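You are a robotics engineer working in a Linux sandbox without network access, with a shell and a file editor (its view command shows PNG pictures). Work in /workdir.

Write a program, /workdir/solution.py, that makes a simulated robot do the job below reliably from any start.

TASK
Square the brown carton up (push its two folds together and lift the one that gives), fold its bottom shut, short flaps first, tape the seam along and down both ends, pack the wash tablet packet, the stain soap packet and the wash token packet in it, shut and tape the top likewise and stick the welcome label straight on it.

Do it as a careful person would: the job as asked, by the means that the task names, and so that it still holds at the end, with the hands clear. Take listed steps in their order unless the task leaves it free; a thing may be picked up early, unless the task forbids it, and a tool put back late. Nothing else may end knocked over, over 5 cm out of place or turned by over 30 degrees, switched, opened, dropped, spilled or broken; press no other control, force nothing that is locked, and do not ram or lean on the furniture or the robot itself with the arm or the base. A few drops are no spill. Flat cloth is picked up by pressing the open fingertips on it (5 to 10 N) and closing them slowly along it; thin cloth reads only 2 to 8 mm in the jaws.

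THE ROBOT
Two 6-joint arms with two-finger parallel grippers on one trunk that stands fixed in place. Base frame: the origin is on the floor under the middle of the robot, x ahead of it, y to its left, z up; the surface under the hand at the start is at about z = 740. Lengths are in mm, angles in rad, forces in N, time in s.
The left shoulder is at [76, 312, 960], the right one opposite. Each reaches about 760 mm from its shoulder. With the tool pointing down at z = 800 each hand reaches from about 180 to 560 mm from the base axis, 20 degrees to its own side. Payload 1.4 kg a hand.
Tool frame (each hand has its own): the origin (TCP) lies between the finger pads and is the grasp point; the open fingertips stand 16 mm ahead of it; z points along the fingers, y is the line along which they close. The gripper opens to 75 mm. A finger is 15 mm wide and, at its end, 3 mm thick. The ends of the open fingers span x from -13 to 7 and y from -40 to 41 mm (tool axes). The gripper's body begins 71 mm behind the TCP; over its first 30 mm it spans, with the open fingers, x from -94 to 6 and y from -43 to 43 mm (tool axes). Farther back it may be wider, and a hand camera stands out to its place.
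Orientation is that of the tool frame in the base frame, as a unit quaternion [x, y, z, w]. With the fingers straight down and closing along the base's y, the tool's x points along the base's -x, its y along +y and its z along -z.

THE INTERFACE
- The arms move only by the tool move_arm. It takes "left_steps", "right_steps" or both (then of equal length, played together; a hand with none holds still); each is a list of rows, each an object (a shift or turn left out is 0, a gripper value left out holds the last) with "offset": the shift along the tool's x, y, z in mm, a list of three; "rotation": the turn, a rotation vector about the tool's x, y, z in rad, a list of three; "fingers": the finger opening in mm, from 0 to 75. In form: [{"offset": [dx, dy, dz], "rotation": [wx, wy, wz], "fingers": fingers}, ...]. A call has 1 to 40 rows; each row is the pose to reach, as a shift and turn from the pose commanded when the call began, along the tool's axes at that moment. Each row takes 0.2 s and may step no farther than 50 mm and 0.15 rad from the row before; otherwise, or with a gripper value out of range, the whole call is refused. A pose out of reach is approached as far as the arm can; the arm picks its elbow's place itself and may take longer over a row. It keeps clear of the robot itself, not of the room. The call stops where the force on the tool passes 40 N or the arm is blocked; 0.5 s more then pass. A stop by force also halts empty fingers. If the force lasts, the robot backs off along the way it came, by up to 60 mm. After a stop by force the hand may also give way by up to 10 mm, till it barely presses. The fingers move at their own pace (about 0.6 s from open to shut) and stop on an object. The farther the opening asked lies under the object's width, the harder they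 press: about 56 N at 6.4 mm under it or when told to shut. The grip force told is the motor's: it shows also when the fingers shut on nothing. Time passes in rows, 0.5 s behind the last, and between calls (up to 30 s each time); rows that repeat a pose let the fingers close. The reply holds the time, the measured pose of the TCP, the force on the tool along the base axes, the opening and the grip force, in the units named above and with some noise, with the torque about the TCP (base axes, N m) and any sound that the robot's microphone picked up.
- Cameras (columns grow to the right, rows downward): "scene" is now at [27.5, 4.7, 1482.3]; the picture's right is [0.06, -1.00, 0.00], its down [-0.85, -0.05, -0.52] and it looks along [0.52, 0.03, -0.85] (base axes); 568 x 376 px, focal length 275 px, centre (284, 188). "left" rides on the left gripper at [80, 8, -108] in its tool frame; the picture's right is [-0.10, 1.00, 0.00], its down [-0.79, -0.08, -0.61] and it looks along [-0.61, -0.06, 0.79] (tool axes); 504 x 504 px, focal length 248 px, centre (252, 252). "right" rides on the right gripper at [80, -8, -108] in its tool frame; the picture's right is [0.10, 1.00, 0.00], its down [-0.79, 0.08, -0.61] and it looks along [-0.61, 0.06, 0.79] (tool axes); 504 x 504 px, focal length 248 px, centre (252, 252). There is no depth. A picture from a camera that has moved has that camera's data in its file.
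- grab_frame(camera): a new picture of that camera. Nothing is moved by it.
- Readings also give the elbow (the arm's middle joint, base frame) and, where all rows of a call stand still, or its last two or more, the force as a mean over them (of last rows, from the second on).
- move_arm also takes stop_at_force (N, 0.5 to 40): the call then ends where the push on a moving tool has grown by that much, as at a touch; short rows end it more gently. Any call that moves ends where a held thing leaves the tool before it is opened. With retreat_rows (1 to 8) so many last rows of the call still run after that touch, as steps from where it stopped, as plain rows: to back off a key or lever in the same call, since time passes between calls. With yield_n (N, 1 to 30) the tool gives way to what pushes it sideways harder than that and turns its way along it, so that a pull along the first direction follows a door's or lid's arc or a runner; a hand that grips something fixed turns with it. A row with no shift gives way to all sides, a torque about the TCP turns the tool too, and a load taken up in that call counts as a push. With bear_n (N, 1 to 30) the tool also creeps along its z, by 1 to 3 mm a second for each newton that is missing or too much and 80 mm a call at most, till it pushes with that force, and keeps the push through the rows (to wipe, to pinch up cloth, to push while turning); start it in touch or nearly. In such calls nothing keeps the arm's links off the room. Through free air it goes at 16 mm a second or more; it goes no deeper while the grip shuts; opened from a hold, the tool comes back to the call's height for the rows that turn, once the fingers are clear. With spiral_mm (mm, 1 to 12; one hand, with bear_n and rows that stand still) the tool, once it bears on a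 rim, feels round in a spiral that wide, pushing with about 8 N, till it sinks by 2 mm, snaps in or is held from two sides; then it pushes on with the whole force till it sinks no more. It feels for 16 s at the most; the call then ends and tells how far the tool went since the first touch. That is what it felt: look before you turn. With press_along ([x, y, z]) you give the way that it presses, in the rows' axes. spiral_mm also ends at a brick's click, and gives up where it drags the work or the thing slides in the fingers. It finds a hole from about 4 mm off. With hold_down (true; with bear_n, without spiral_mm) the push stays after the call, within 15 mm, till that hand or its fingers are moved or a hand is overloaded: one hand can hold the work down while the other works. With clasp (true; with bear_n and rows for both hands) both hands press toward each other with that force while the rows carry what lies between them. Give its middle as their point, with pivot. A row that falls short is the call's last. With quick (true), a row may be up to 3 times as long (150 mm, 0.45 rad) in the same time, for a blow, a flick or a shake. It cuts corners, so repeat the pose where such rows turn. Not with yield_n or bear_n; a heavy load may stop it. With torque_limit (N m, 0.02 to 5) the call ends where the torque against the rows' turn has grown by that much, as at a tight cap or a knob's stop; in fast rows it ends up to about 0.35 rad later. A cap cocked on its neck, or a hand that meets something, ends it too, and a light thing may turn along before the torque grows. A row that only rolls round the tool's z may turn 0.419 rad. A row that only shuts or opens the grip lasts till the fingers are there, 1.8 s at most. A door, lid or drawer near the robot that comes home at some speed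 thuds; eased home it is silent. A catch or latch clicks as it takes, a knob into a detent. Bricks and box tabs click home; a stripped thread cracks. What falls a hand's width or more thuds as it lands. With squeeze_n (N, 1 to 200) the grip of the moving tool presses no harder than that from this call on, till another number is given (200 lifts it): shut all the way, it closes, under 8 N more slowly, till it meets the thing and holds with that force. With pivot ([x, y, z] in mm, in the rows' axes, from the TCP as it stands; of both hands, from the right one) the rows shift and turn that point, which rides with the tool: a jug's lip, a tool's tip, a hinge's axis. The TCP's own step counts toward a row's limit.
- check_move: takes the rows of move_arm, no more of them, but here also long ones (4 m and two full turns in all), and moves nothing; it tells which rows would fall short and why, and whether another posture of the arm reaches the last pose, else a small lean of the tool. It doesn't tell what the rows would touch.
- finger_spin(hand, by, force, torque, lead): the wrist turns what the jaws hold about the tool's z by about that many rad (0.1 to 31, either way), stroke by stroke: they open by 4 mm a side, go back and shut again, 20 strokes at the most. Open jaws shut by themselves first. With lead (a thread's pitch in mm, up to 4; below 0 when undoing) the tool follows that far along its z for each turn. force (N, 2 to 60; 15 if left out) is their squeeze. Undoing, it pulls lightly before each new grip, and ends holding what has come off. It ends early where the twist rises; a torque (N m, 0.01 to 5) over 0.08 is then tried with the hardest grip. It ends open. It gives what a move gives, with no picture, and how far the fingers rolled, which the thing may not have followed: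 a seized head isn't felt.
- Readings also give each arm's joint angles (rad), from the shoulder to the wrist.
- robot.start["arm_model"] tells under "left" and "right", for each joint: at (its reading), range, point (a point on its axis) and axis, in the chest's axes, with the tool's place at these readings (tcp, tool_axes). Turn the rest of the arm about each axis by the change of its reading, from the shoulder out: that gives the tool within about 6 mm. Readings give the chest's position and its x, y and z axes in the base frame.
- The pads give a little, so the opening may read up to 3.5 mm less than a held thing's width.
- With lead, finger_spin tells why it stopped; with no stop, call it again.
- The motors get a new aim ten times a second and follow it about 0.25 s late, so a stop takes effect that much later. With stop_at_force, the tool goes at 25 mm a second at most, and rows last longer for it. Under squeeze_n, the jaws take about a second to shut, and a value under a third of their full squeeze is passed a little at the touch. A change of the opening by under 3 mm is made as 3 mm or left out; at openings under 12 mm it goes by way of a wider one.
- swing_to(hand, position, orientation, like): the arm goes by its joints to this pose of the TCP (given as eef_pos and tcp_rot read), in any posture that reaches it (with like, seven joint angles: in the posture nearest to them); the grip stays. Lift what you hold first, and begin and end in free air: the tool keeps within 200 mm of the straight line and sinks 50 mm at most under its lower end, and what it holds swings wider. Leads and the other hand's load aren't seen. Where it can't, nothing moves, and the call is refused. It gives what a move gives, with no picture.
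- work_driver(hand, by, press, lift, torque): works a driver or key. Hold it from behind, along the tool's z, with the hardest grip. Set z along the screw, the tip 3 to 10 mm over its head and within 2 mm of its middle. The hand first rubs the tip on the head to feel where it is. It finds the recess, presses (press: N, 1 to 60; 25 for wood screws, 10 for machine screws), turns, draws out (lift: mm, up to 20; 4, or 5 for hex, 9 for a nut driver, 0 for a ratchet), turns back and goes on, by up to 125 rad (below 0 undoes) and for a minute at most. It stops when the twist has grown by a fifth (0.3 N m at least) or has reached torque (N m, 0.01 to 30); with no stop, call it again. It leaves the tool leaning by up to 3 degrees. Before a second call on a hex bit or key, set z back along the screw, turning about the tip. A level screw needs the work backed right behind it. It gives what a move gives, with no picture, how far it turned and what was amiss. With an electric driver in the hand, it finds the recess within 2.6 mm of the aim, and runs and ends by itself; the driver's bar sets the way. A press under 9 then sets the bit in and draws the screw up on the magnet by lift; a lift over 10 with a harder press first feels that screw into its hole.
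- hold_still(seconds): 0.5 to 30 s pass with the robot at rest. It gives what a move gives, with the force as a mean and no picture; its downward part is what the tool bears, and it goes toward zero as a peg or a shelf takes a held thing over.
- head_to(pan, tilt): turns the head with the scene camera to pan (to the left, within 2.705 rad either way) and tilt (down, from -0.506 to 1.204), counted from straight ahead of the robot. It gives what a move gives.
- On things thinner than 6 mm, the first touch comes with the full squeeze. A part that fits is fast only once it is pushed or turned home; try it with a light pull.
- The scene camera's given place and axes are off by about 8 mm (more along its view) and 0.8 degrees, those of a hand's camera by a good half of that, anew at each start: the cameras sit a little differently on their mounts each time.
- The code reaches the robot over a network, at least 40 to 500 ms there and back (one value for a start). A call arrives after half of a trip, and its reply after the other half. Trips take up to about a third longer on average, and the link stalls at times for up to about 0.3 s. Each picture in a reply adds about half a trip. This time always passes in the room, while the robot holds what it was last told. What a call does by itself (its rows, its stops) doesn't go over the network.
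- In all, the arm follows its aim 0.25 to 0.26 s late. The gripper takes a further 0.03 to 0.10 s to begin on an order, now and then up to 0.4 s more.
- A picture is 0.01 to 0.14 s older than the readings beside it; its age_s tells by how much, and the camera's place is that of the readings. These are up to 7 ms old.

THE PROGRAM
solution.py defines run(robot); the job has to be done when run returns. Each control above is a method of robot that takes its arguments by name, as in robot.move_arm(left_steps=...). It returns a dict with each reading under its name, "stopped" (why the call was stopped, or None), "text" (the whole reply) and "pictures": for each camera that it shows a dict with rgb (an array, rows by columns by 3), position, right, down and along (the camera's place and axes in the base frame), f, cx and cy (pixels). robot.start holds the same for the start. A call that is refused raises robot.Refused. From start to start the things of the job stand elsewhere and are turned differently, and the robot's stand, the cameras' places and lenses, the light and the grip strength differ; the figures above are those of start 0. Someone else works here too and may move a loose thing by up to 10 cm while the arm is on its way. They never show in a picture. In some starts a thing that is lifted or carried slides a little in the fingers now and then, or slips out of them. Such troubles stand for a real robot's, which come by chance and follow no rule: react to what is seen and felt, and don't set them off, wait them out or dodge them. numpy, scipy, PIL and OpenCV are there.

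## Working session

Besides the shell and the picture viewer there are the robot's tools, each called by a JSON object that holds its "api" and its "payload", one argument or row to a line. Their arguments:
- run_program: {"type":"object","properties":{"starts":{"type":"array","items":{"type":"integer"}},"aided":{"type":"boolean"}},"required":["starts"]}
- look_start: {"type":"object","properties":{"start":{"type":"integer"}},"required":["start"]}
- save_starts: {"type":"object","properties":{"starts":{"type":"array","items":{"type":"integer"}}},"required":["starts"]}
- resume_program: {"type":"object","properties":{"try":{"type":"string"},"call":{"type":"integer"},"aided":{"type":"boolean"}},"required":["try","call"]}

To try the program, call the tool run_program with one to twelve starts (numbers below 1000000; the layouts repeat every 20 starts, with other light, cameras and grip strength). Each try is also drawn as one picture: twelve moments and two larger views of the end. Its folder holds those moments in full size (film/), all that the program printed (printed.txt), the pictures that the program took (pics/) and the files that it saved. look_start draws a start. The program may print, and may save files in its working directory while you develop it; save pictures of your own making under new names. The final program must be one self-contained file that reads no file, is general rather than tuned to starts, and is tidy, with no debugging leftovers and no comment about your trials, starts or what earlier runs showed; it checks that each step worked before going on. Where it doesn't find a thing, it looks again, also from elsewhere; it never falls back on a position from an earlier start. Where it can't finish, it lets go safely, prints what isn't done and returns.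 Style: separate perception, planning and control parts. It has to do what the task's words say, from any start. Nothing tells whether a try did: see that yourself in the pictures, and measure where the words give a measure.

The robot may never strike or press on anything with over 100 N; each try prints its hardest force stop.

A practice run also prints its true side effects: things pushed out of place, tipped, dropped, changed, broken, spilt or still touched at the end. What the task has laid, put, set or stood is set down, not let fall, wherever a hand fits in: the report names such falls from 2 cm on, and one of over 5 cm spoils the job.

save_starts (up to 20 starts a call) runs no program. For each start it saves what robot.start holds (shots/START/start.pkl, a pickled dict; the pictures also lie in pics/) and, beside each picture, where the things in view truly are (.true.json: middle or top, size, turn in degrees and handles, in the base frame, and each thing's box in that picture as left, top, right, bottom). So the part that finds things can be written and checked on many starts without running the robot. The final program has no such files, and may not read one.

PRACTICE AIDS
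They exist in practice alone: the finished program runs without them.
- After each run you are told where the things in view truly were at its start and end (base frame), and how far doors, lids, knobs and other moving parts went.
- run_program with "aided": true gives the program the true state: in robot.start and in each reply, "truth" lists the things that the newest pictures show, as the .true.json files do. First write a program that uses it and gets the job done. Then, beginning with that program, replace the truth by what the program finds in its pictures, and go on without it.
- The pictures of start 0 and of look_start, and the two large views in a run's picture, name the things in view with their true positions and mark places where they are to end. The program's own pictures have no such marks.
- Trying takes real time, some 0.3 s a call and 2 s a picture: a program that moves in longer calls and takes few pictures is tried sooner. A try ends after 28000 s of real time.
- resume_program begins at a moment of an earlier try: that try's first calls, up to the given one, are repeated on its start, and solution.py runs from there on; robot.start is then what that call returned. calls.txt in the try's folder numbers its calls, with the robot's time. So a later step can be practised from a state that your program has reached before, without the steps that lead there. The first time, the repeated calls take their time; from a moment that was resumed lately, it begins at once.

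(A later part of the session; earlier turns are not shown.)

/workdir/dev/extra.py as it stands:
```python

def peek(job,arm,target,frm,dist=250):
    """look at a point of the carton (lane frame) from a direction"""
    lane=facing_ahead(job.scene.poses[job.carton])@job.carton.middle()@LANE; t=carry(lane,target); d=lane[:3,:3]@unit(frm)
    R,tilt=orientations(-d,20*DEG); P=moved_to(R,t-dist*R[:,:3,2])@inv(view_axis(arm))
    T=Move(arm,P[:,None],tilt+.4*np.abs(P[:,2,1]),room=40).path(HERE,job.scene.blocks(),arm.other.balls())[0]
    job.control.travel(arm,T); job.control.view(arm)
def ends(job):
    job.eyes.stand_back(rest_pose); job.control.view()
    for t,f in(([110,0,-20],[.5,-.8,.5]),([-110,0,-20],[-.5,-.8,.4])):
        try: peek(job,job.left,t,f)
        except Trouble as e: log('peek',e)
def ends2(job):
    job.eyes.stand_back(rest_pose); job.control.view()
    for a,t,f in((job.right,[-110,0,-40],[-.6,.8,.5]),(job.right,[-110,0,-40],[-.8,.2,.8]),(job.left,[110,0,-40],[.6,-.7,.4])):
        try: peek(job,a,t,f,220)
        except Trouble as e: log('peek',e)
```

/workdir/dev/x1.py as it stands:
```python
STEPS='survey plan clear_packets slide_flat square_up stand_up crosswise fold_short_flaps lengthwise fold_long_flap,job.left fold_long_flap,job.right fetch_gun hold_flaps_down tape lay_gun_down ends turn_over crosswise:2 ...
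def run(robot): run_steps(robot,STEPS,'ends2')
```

View /tmp/a.png

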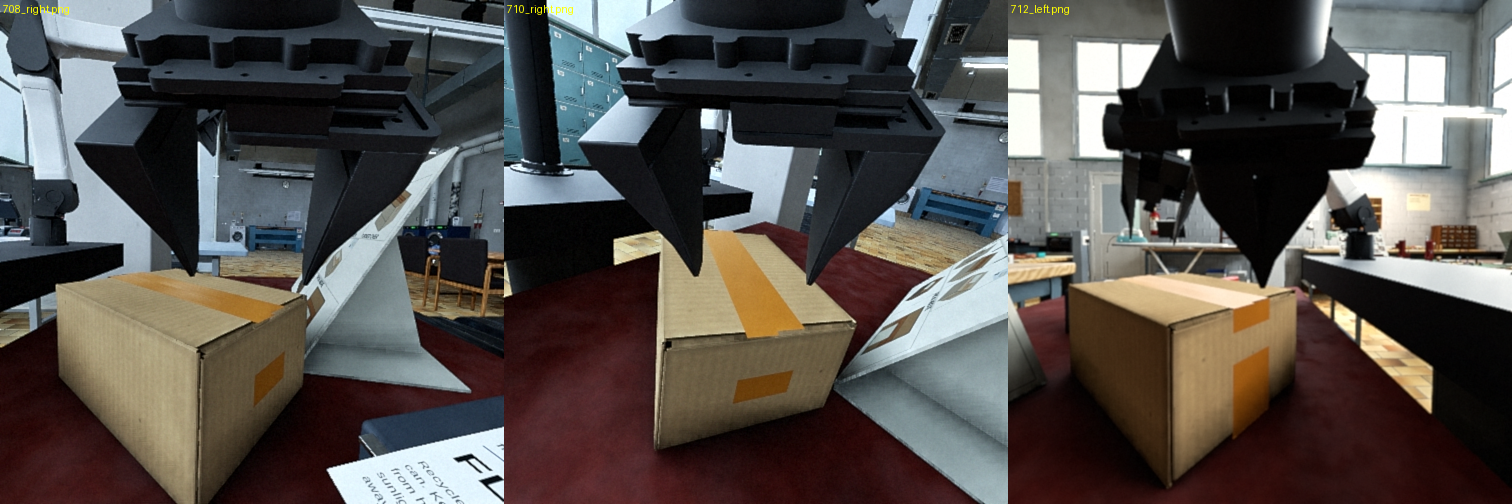

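```bash
cd /workdir; ls; wc -l src/*.py dev/*.py; cat dev/go.sh dev/l.sh dev/steps.txt; ls runs | tail -5
```

```text
__pycache__
dev
pics
runs
shots
solution.py
src
start0
   146 src/a_geometry.py
   126 src/b_arm.py
   136 src/c_things.py
   181 src/d_outlines.py
    72 src/e_calibration.py
   178 src/f_finders.py
   223 src/h_planning.py
   206 src/i_moves.py
    77 src/j_stations.py
   198 src/m_control.py
    81 src/p_eyes.py
    99 src/r_job.py
    55 src/s_packets.py
   210 src/t_carton.py
   103 src/u_tape.py
     4 src/w_run.py
    25 dev/base.py
     7 dev/crop.py
   154 dev/dbg.py
     6 dev/ed.py
    17 dev/extra.py
    15 dev/g1.py
     8 dev/g2.py
    12 dev/k1.py
    24 dev/lay.py
    13 dev/mont.py
    15 dev/p1.py
    10 dev/p2.py
    13 dev/p3.py
    29 dev/p4.py
    14 dev/t.py
     8 dev/v1.py
    24 dev/v2.py
     6 dev/v3.py
    13 dev/v4.py
    15 dev/v5.py
     3 dev/v6.py
    10 dev/v7.py
     6 dev/v8.py
    16 dev/v9.py
    19 dev/x0.py
     2 dev/x1.py
  2579 total
#!/bin/bash
# go.sh [stop step]: build with steps.txt
cd /workdir/dev; echo "STEPS='survey $(cat steps.txt | tr '\n' ' ')'
def run(robot): run_steps(robot,STEPS,'$1')" > x1.py; cat extra.py x1.py > x0.py; ./mk.sh x0.py
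#!/bin/bash
# l.sh [regex] [run glob]: log of the latest run
R=$(ls -d /workdir/runs/${2:-*} | tail -1); grep -E "${1:-.}" $R/log.txt | grep -v -E '^\s+[~^]+$' | cut -c1-${W:-190}; cp $R/film.png /tmp/f.png
plan clear_packets slide_flat square_up stand_up crosswise fold_short_flaps lengthwise fold_long_flap,job.left fold_long_flap,job.right fetch_gun hold_flaps_down tape lay_gun_down ends turn_over crosswise:2 pack,TABLETS pack,SOAP pack,TOKENS fold_short_flaps:2 lengthwise:2 fold_long_flap,job.left:2 fold_long_flap,job.right:2 fetch_gun:2 hold_flaps_down:2 tape:2 lay_gun_down:2 ends:2 ends2 return_gun
069_start12
070_start12
071_start12
072_start12
073_start12
```

```bash
cd /workdir; cat src/a_*.py src/b_*.py src/c_*.py
```

```text
"""Make up a flat carton, pack three packets in it, tape it shut and label it.

The file has four parts: models (geometry, arms, things), perception, planning and control, and the job itself.
Lengths are in mm, forces in N; poses are 4 x 4 matrices in the base frame unless said otherwise.
"""
import copy
import functools
import itertools
import re

import cv2
import numpy as np
from scipy import ndimage, optimize
from scipy.spatial import ConvexHull
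from scipy.spatial.transform import Rotation

# ======================================================================================================================
# Models: geometry
# ======================================================================================================================

EX, EY, EZ = np.eye(3)
DEG = np.pi / 180
HERE = np.eye(4)


class Trouble(Exception):
    """A step could not be done."""


def unit(v):
    v = np.asarray(v, float)
    return v / np.linalg.norm(v, axis=-1, keepdims=True)


def wrap(angle, period=2 * np.pi):
    return (angle + period / 2) % period - period / 2


def shift(x, y=None, z=None):
    """Pose that only shifts; takes one vector (or an array of them) or three numbers."""
    p = np.asarray(x, float) if y is None else np.stack(np.broadcast_arrays(x, y, z), -1)
    T = np.tile(np.eye(4), p.shape[:-1] + (1, 1))
    T[..., :3, 3] = p
    return T


def turn(axis, angle):
    """Pose that only turns, about an axis through the origin; the angle may be an array."""
    v = np.asarray(axis, float) * np.asarray(angle, float)[..., None]
    T = np.tile(np.eye(4), v.shape[:-1] + (1, 1))
    T[..., :3, :3] = Rotation.from_rotvec(v.reshape(-1, 3)).as_matrix().reshape(v.shape + (3,))
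    return T


def frame(origin, z, x):
    """Pose with its z along z and its x as near to x as it can be."""
    z = unit(z)
    x = unit(x - z * np.sum(x * z, -1, keepdims=True))
    origin, x, z = np.broadcast_arrays(np.asarray(origin, float), x, z)
    T = shift(origin)
    T[..., :3, :3] = np.stack([x, np.cross(z, x), z], -1)
    return T


def flat_pose(x, y, z, yaw):
    return shift(x, y, z) @ turn(EZ, yaw)


def twist(x):
    """Pose from a shift and a rotation vector."""
    return shift(x[:3]) @ turn(x[3:6], 1.0)


def inv(T):
    return np.linalg.inv(T)


def place(T):
    return T[..., :3, 3]


def yaw_of(T):
    return np.arctan2(T[..., 1, 0], T[..., 0, 0])


def moved_to(T, p):
    return shift(np.asarray(p, float) - place(T)) @ T


def carry(T, points):
    """Points given in the frame T, in the frame that T is given in."""
    points = np.asarray(points, float)
    if points.ndim == 1:
        return T[..., :3, :3] @ points + place(T)
    return points @ np.swapaxes(T[..., :3, :3], -1, -2) + T[..., None, :3, 3]


def rotvec(T):
    R = T[..., :3, :3]
    return Rotation.from_matrix(R.reshape(-1, 3, 3)).as_rotvec().reshape(R.shape[:-1])


def blend(A, B, u):
    """The poses at the fractions u of the straight way from A to B."""
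    u = np.asarray(u, float)
    T = A @ turn(rotvec(inv(A) @ B), u)
    return moved_to(T, place(A) + u[..., None] * (place(B) - place(A)))


def gap_between(A, B):
    """Distance and angle between two poses."""
    return np.linalg.norm(place(A) - place(B), axis=-1), np.linalg.norm(rotvec(inv(A) @ B), axis=-1)


class Block:
    """A box-shaped solid with its middle at a pose."""

    def __init__(self, pose, size, name=""):
        self.pose, self.half, self.name = pose, np.asarray(size, float) / 2, name

    def carried(self, T):
        return Block(T @ self.pose, 2 * self.half, self.name)

    def grown(self, by):
        return Block(self.pose, 2 * (self.half + by), self.name)

    def distance(self, points):
        d = np.abs((points - place(self.pose)) @ self.pose[:3, :3]) - self.half
        return np.linalg.norm(np.maximum(d, 0), axis=-1) + np.minimum(d.max(-1), 0)

    def corners(self):
        return carry(self.pose, np.array(list(itertools.product((-1, 1), repeat=3))) * self.half)

    def balls(self, spacing=25):
        """Rows of x, y, z, radius that sample the surface."""
        lines = [np.linspace(-h, h, int(2 * h / spacing) + 2) for h in self.half]
        p = np.stack(np.meshgrid(*lines), -1).reshape(-1, 3)
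        p = p[(np.abs(p) > self.half - 1e-6).any(1)]
        return np.c_[carry(self.pose, p), np.zeros(len(p))]


def carry_balls(T, balls):
    p = carry(T, balls[:, :3])
    return np.concatenate([p, np.broadcast_to(balls[:, 3:], p.shape[:-1] + (1,))], -1)


# ======================================================================================================================
# Models: the arms
# ======================================================================================================================

DOWN = turn(EY, np.pi)
TIP = shift(0, 0, 16)                       # the fingertips in the tool frame
WRIST = np.array([-44, 0, -166.3])          # where the last two axes meet, in the tool frame
UPPER_ARM, FOREARM, FOREARM_BEND, WRIST_LINK = 264.0, np.hypot(245, 60), np.arctan2(60, 245), 74.0
JOINT_LOW = np.array([-2.583, -1.536, 0.035, -1.536, 0.035, -2.059])
JOINT_HIGH = np.array([3.019, 2.059, 3.054, 1.536, 3.107, 2.059])
JOINT_STIFFNESS = np.array([80, 80, 80, 10, 10, 10]) * 1000.0      # N mm / rad
OPEN = 75.0
NOTHING = np.zeros((0, 4))


def joint_margin(q):
    """How far (rad) a posture is from the joints' stops, from stretching the elbow and from folding the hand to the arm."""
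    return np.min([np.minimum(q - JOINT_LOW, JOINT_HIGH - q).min(-1), (q[..., 2] - FOREARM_BEND - 0.25) / 2,
                   3.7 - q[..., 2] - q[..., 3]], 0)


def within_limits(q, margin=0.02):
    q = np.clip(q, JOINT_LOW + margin, JOINT_HIGH - margin)
    q[..., 2] = np.maximum(q[..., 2], FOREARM_BEND + 0.15 + 3 * margin)
    return q


def finger_balls(opening):
    """Points on the two wedge-shaped fingers, in the tool frame."""
    level, back, thick = [-45, -42, -32, -27, -20, -5, 16], [-98, -98, -68, -58, -45, -28, -7], [36, 34, 28, 25, 20, 10, 3]
    rows = []
    for z in (16, 8, 0, -8, -17, -26, -34, -42):
        x0, t = np.interp(z, level, back), np.interp(z, level, thick)
        for x in np.linspace(x0, 7, int((7 - x0) / 20) + 2):
            rows += [(x, s * (opening / 2 + y), z, 0) for s in (-1, 1) for y in ((0, t) if opening > 8 else (t,))]
    return np.array(rows)


class Arm:
    """One arm: where its links lie for given joint readings, and what is known of its present state."""
    holding, grip = None, HERE      # the thing in its fingers, and the tool's pose in that thing's frame

    def __init__(self, name):
        self.name, self.side = name, 1 if name == "left" else -1
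        self.base, self.zero = shift(60, 300 * self.side, 960), np.zeros(6)     # zero: true joint angles less readings
        self.camera = np.eye(4)                                                 # the hand's camera in the tool frame
        self.q, self.width, self.other = np.zeros(6), OPEN, None

    def links(self, q):
        """Frames at the six joints and at the TCP."""
        s, q = self.side, np.moveaxis(q + self.zero, -1, 0)
        steps = [self.base @ turn(EZ, -s * q[0]), shift(20, 0, 0) @ turn(EY, q[1]),
                 shift(0, 0, UPPER_ARM) @ turn(EY, q[2] - np.pi / 2), shift(245, 0, 60) @ turn(EY, q[3] - np.pi / 2),
                 shift(0, 0, -WRIST_LINK) @ turn(EX, s * (q[4] - np.pi / 2)), turn(EZ, s * q[5]), DOWN @ shift(-WRIST)]
        return list(itertools.accumulate(steps, np.matmul))

    def pose(self, q=None):
        return self.links(self.q if q is None else q)[-1]

    def tip(self):
        return place(self.pose() @ TIP)

    def joints(self, T):
        """Joint readings for tool poses; the elbow is stretched where the arm is too short."""
        T = inv(self.base) @ T
        w = carry(T, WRIST)
        azimuth = np.arctan2(w[..., 1], w[..., 0])
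        R = turn(EZ, -azimuth) @ T @ DOWN
        sway = np.arcsin(np.clip(-R[..., 1, 2], -1, 1))
        pitch, roll = np.arctan2(R[..., 0, 2], R[..., 2, 2]), np.arctan2(R[..., 1, 0], R[..., 1, 1])
        out = np.hypot(w[..., 0], w[..., 1]) - 20 + WRIST_LINK * np.sin(pitch)
        up = w[..., 2] + WRIST_LINK * np.cos(pitch)
        bend = np.arccos(np.clip((out ** 2 + up ** 2 - UPPER_ARM ** 2 - FOREARM ** 2) / (2 * UPPER_ARM * FOREARM), -1, 1))
        shoulder = np.arctan2(out, up) - np.arctan2(FOREARM * np.sin(bend), UPPER_ARM + FOREARM * np.cos(bend))
        elbow, s = bend + FOREARM_BEND, self.side
        return np.stack([-s * azimuth, shoulder, elbow, wrap(pitch + np.pi - shoulder - elbow),
                         s * sway + np.pi / 2, s * roll], -1) - self.zero

    def margin(self, T):
        return joint_margin(self.joints(T))

    def strain(self, q, force, at):
        """By how much the soft joints give while the tool point `at` exerts the force."""
        links, s = self.links(q), self.side
        axes = np.stack([L[..., :3, :3] @ a for L, a in zip(links, [-s * EZ, EY, EY, EY, s * EX, s * EZ])], -2)
        levers = carry(links[6], at)[..., None, :] - np.stack([place(L) for L in links[:6]], -2)
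        return np.sum(axes * np.cross(levers, np.asarray(force, float)[..., None, :]), -1) / JOINT_STIFFNESS

    def sag(self, q):
        """By how much the joints give under the weight of what the hand holds."""
        return self.strain(q, self.holding.weight * EZ, place(inv(self.grip))) if self.holding else 0.0

    def pressing(self, T, force, at=place(TIP)):
        """The command under which the arm rests at T while its tool point `at` exerts the force."""
        q = self.joints(T)
        return self.pose(q + self.strain(q, force, at))

    def hand_balls(self, opening=None, load=None):
        """Fingers, rack, motor, camera and load as rows of x, y, z, radius in the tool frame."""
        opening = self.width if opening is None else opening
        if load is None:
            load = carry_balls(inv(self.grip), self.holding.hull()) if self.holding else NOTHING
        half = 31 + 0.375 * opening
        rack = [(x, y, -58, 16) for x in np.linspace(-82, -9, 4) for y in np.linspace(-half, half, 5)]
        body = [(x, y, -86, 16) for x in (-78, -44, -10) for y in (-26, 0, 26)]
        motor = [(-44, 0, z, 31) for z in np.linspace(-100, -170, 4)]
        camera = [(x, 8 * self.side, z, r) for x, z, r in ((84, -120, 22), (56, -112, 14), (32, -104, 14), (10, -100, 14))]
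        return np.r_[finger_balls(opening), rack + body + motor + camera, load]

    def balls(self, q=None, hand=None):
        """Hand, wrist and forearm in a posture, as balls in the base frame."""
        links = self.links(self.q if q is None else q)
        forearm = np.array([(x, 0, 60 * min(1, x / 70), 36) for x in (0, 60, 120, 180, 245)])
        wrist = np.array([(0, 0, 0, 42), (35, 0, -40, 34), (50, 0, -74, 33), (78, 0, -74, 33)], float)
        return np.concatenate([carry_balls(links[6], self.hand_balls() if hand is None else hand),
                               carry_balls(links[3], wrist), carry_balls(links[2], forearm)], -2)

    def hiding(self):
        """Balls that cover all of the arm that may be in a camera's way."""
        links, balls = self.links(self.q), self.balls()
        upper = np.array([(0, 0, z, 44) for z in np.linspace(-20, UPPER_ARM, 8)])
        fore = np.array([(x, 0, 60 * min(1, x / 70), 40) for x in (30, 90, 150, 210)])
        balls[:, 3] = np.maximum(balls[:, 3] + 4, 11)
        return np.r_[balls, carry_balls(links[1], upper), carry_balls(links[2], fore)]


# ======================================================================================================================
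# Models: the things of the job
# ======================================================================================================================

TABLE = 740.0
LONG, SHORT, BOARD, FLAP = 220.0, 150.0, 3.0, 75.0          # the carton's walls and flaps
LONG_HINGE, SHORT_HINGE = 50.7, 46.7                        # the flaps' creases, from the middle of the walls
ON_FLAPS, ON_BOTTOM = LONG_HINGE + FLAP + 0.7, LONG_HINGE + 2.0     # height of the middle of a standing carton
FLOOR = BOARD / 2 - SHORT_HINGE                             # its inside floor, from that middle


def carton_blocks(pose, corner=np.pi / 2, upper=0, lower=0):
    """Walls and flaps of the carton, whose frame has x along the seam and z along the tube.

    `corner` is the angle between its walls; `upper` and `lower` tell how far the flaps are folded in, going round
    from the long one at +y to the short one at +x.
    """
    c, s = SHORT / 2 * np.cos(corner), SHORT / 2 * np.sin(corner)
    folds = np.array([[-LONG / 2 - c, s, 0], [LONG / 2 - c, s, 0], [LONG / 2 + c, -s, 0], [-LONG / 2 + c, -s, 0]])
    blocks = []
    for i in range(4):
        a, b = folds[i], folds[(i + 1) % 4]
        length, hinge = np.linalg.norm(b - a), (LONG_HINGE, SHORT_HINGE)[i % 2]
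        wall = pose @ frame((a + b) / 2, EZ, b - a) @ shift(0, BOARD / 2, 0)
        blocks.append(Block(wall, (length, BOARD, 2 * hinge), "wall"))
        for up, angles, end in ((1, upper, "upper"), (-1, lower, "lower")):
            flap = wall @ shift(0, 0, up * hinge) @ turn(EX, up * np.resize(angles, 4)[i]) @ shift(0, 0, up * (FLAP / 2 + 0.7))
            blocks.append(Block(flap, (length - 6, BOARD, FLAP), end + " flap"))
    return blocks


ROBOT_BLOCKS = [Block(shift(0, 0, 725), (310, 870, 250), "trunk"), Block(shift(-55, 0, 1150), (100, 90, 700), "neck"),
                Block(shift(55, 300, 925), (100, 100, 160), "shoulder"), Block(shift(55, -300, 925), (100, 100, 160), "shoulder")]
TABLE_BLOCK = Block(shift(700, 0, TABLE - 50), (1100, 2000, 100), "table")


class Thing:
    """A thing that rests on the table: its visible blocks, their colours and the height of its frame."""
    doubt = ()          # how uncertain the numbers of its shape are, if it has any
    weight = 0.0

    def __init__(self, name, level, colours, parts, bulk=None, period=np.pi):
        self.name, self.level, self.colours, self.period = name, level, colours, period
        self.parts, self.bulk = parts, bulk or parts        # parts are fitted to pictures; bulk is kept clear of
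        self.size = 2 * parts[0].half

    def outline(self, pose, change=()):
        return [b.carried(pose) for b in self.parts]

    def blocks(self, pose):
        return [b.carried(pose) for b in self.bulk]

    def balls(self):
        return np.concatenate([b.balls(35) for b in self.bulk])

    def hull(self):
        """Balls that stand for it while it is carried."""
        return self.balls()

    def reshape(self, change):
        """Take over a change of shape that a fit has found."""


class Carton(Thing):
    """The carton. Its frame lies on the table under its middle, with x along the long walls."""
    name, level, colours, period = "carton", TABLE, ["card", "tape"], np.pi

    def __init__(self, stance="lying", corner=2, upper=0):
        self.stance = stance                                        # "lying", "on flaps" or "on bottom"
        self.shape = np.r_[corner, np.resize(upper, 4)] * DEG       # angle between the walls, folds of the upper flaps
        self.doubt = np.full(5, 1e-3)

    def expect(self, corner=None, long=None, short=None):
        """Note what angles a step should have left, each as (degrees, give or take)."""
        for where, told in (([0], corner), ([1, 3], long), ([2, 4], short)):
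            if told:
                self.shape[where], self.doubt[where] = told[0] * DEG, told[1] * DEG

    def middle(self, corner=None):
        """Its own frame (x along the seam, z along the tube) from the frame on the table."""
        if self.stance == "lying":
            return shift(0, 0, BOARD + SHORT / 2 * np.sin(self.shape[0] if corner is None else corner)) @ turn(EX, -np.pi / 2)
        return shift(0, 0, ON_FLAPS if self.stance == "on flaps" else ON_BOTTOM)

    def outline(self, pose, change=()):
        shape = self.shape + (change if len(change) else 0)
        return carton_blocks(pose @ self.middle(shape[0]), shape[0], shape[1:], np.pi / 2 * (self.stance == "on bottom"))

    def reshape(self, change):
        self.shape, self.doubt = self.shape + change, np.minimum(self.doubt, 3 * DEG)

    def flat(self):
        return self.shape[0] < 12 * DEG

    blocks = outline
    parts = bulk = property(lambda self: self.outline(np.eye(4)))


class Packet(Thing):
    weight, squeeze = 1.0, 14.0

    def __init__(self, name, colour, size):
        super().__init__(name, TABLE + size[2] / 2, [colour], [Block(np.eye(4), size)])
        self.width, self.opening = size[1], min(OPEN, size[1] + 22)


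TABLETS, SOAP, TOKENS = PACKETS = [Packet("wash tablet packet", "blue", (88, 54, 36)), Packet("stain soap packet", "green", (84, 50, 30)),
                                   Packet("wash token packet", "yellow", (62, 34, 30))]
LEAFLET = Thing("leaflet", TABLE, ["white"], [Block(turn(EY, 29.5 * DEG) @ shift(2, 0, 152), (4, 420, 304))], period=2 * np.pi)
LEAFLET.bulk = [Block(turn(EY, 29.5 * DEG) @ shift(30, 0, 152), (60, 420, 304))]

# The label's frame has y along its length, toward the back of the feeder over whose front it hangs.
LABEL = Thing("label", TABLE + 75, ["white"], [Block(np.eye(4), (76, 114, 0.6))])
FEEDER_BLOCK = Block(shift(0, 26, -38), (120, 118, 75))
LABEL.bulk = LABEL.parts + [FEEDER_BLOCK]


class Gun(Thing):
    """The tape gun. Its frame lies at the middle of its outline: x toward the head, y toward the side of the roll."""
    weight, squeeze, width, opening = 4.7, 200.0, 22.0, 60.0

    def __init__(self):
        handle, roll = Block(shift(-92, -16, 0), (120, self.width, 30)), shift(35, 10, 0)
        rim = [Block(roll @ turn(EZ, k * np.pi / 6) @ shift(42, 0, 0), (20, 27, 48)) for k in range(12)]
        super().__init__("tape gun", TABLE + 29, ["tape", "red"], [handle, Block(roll, (68, 68, 44))] + rim,
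                         [handle, Block(roll, (100, 100, 56)), Block(shift(110, -32, 0), (78, 60, 58))], 2 * np.pi)

    def hull(self):
        return np.array([(x, -18, 0, 17) for x in (-140, -110, -80)]
                        + [(35 + 28 * np.cos(a), 10 + 28 * np.sin(a), 0, 30) for a in np.arange(8) * np.pi / 4]
                        + [(x, y, z, 14) for x, y in ((135, -48), (112, -24), (85, -40), (85, -5)) for z in (-15, 15)])


GUN, ROLLER, ROLLER_RADIUS = Gun(), np.array([135, -48, 0.0]), 14.0
```

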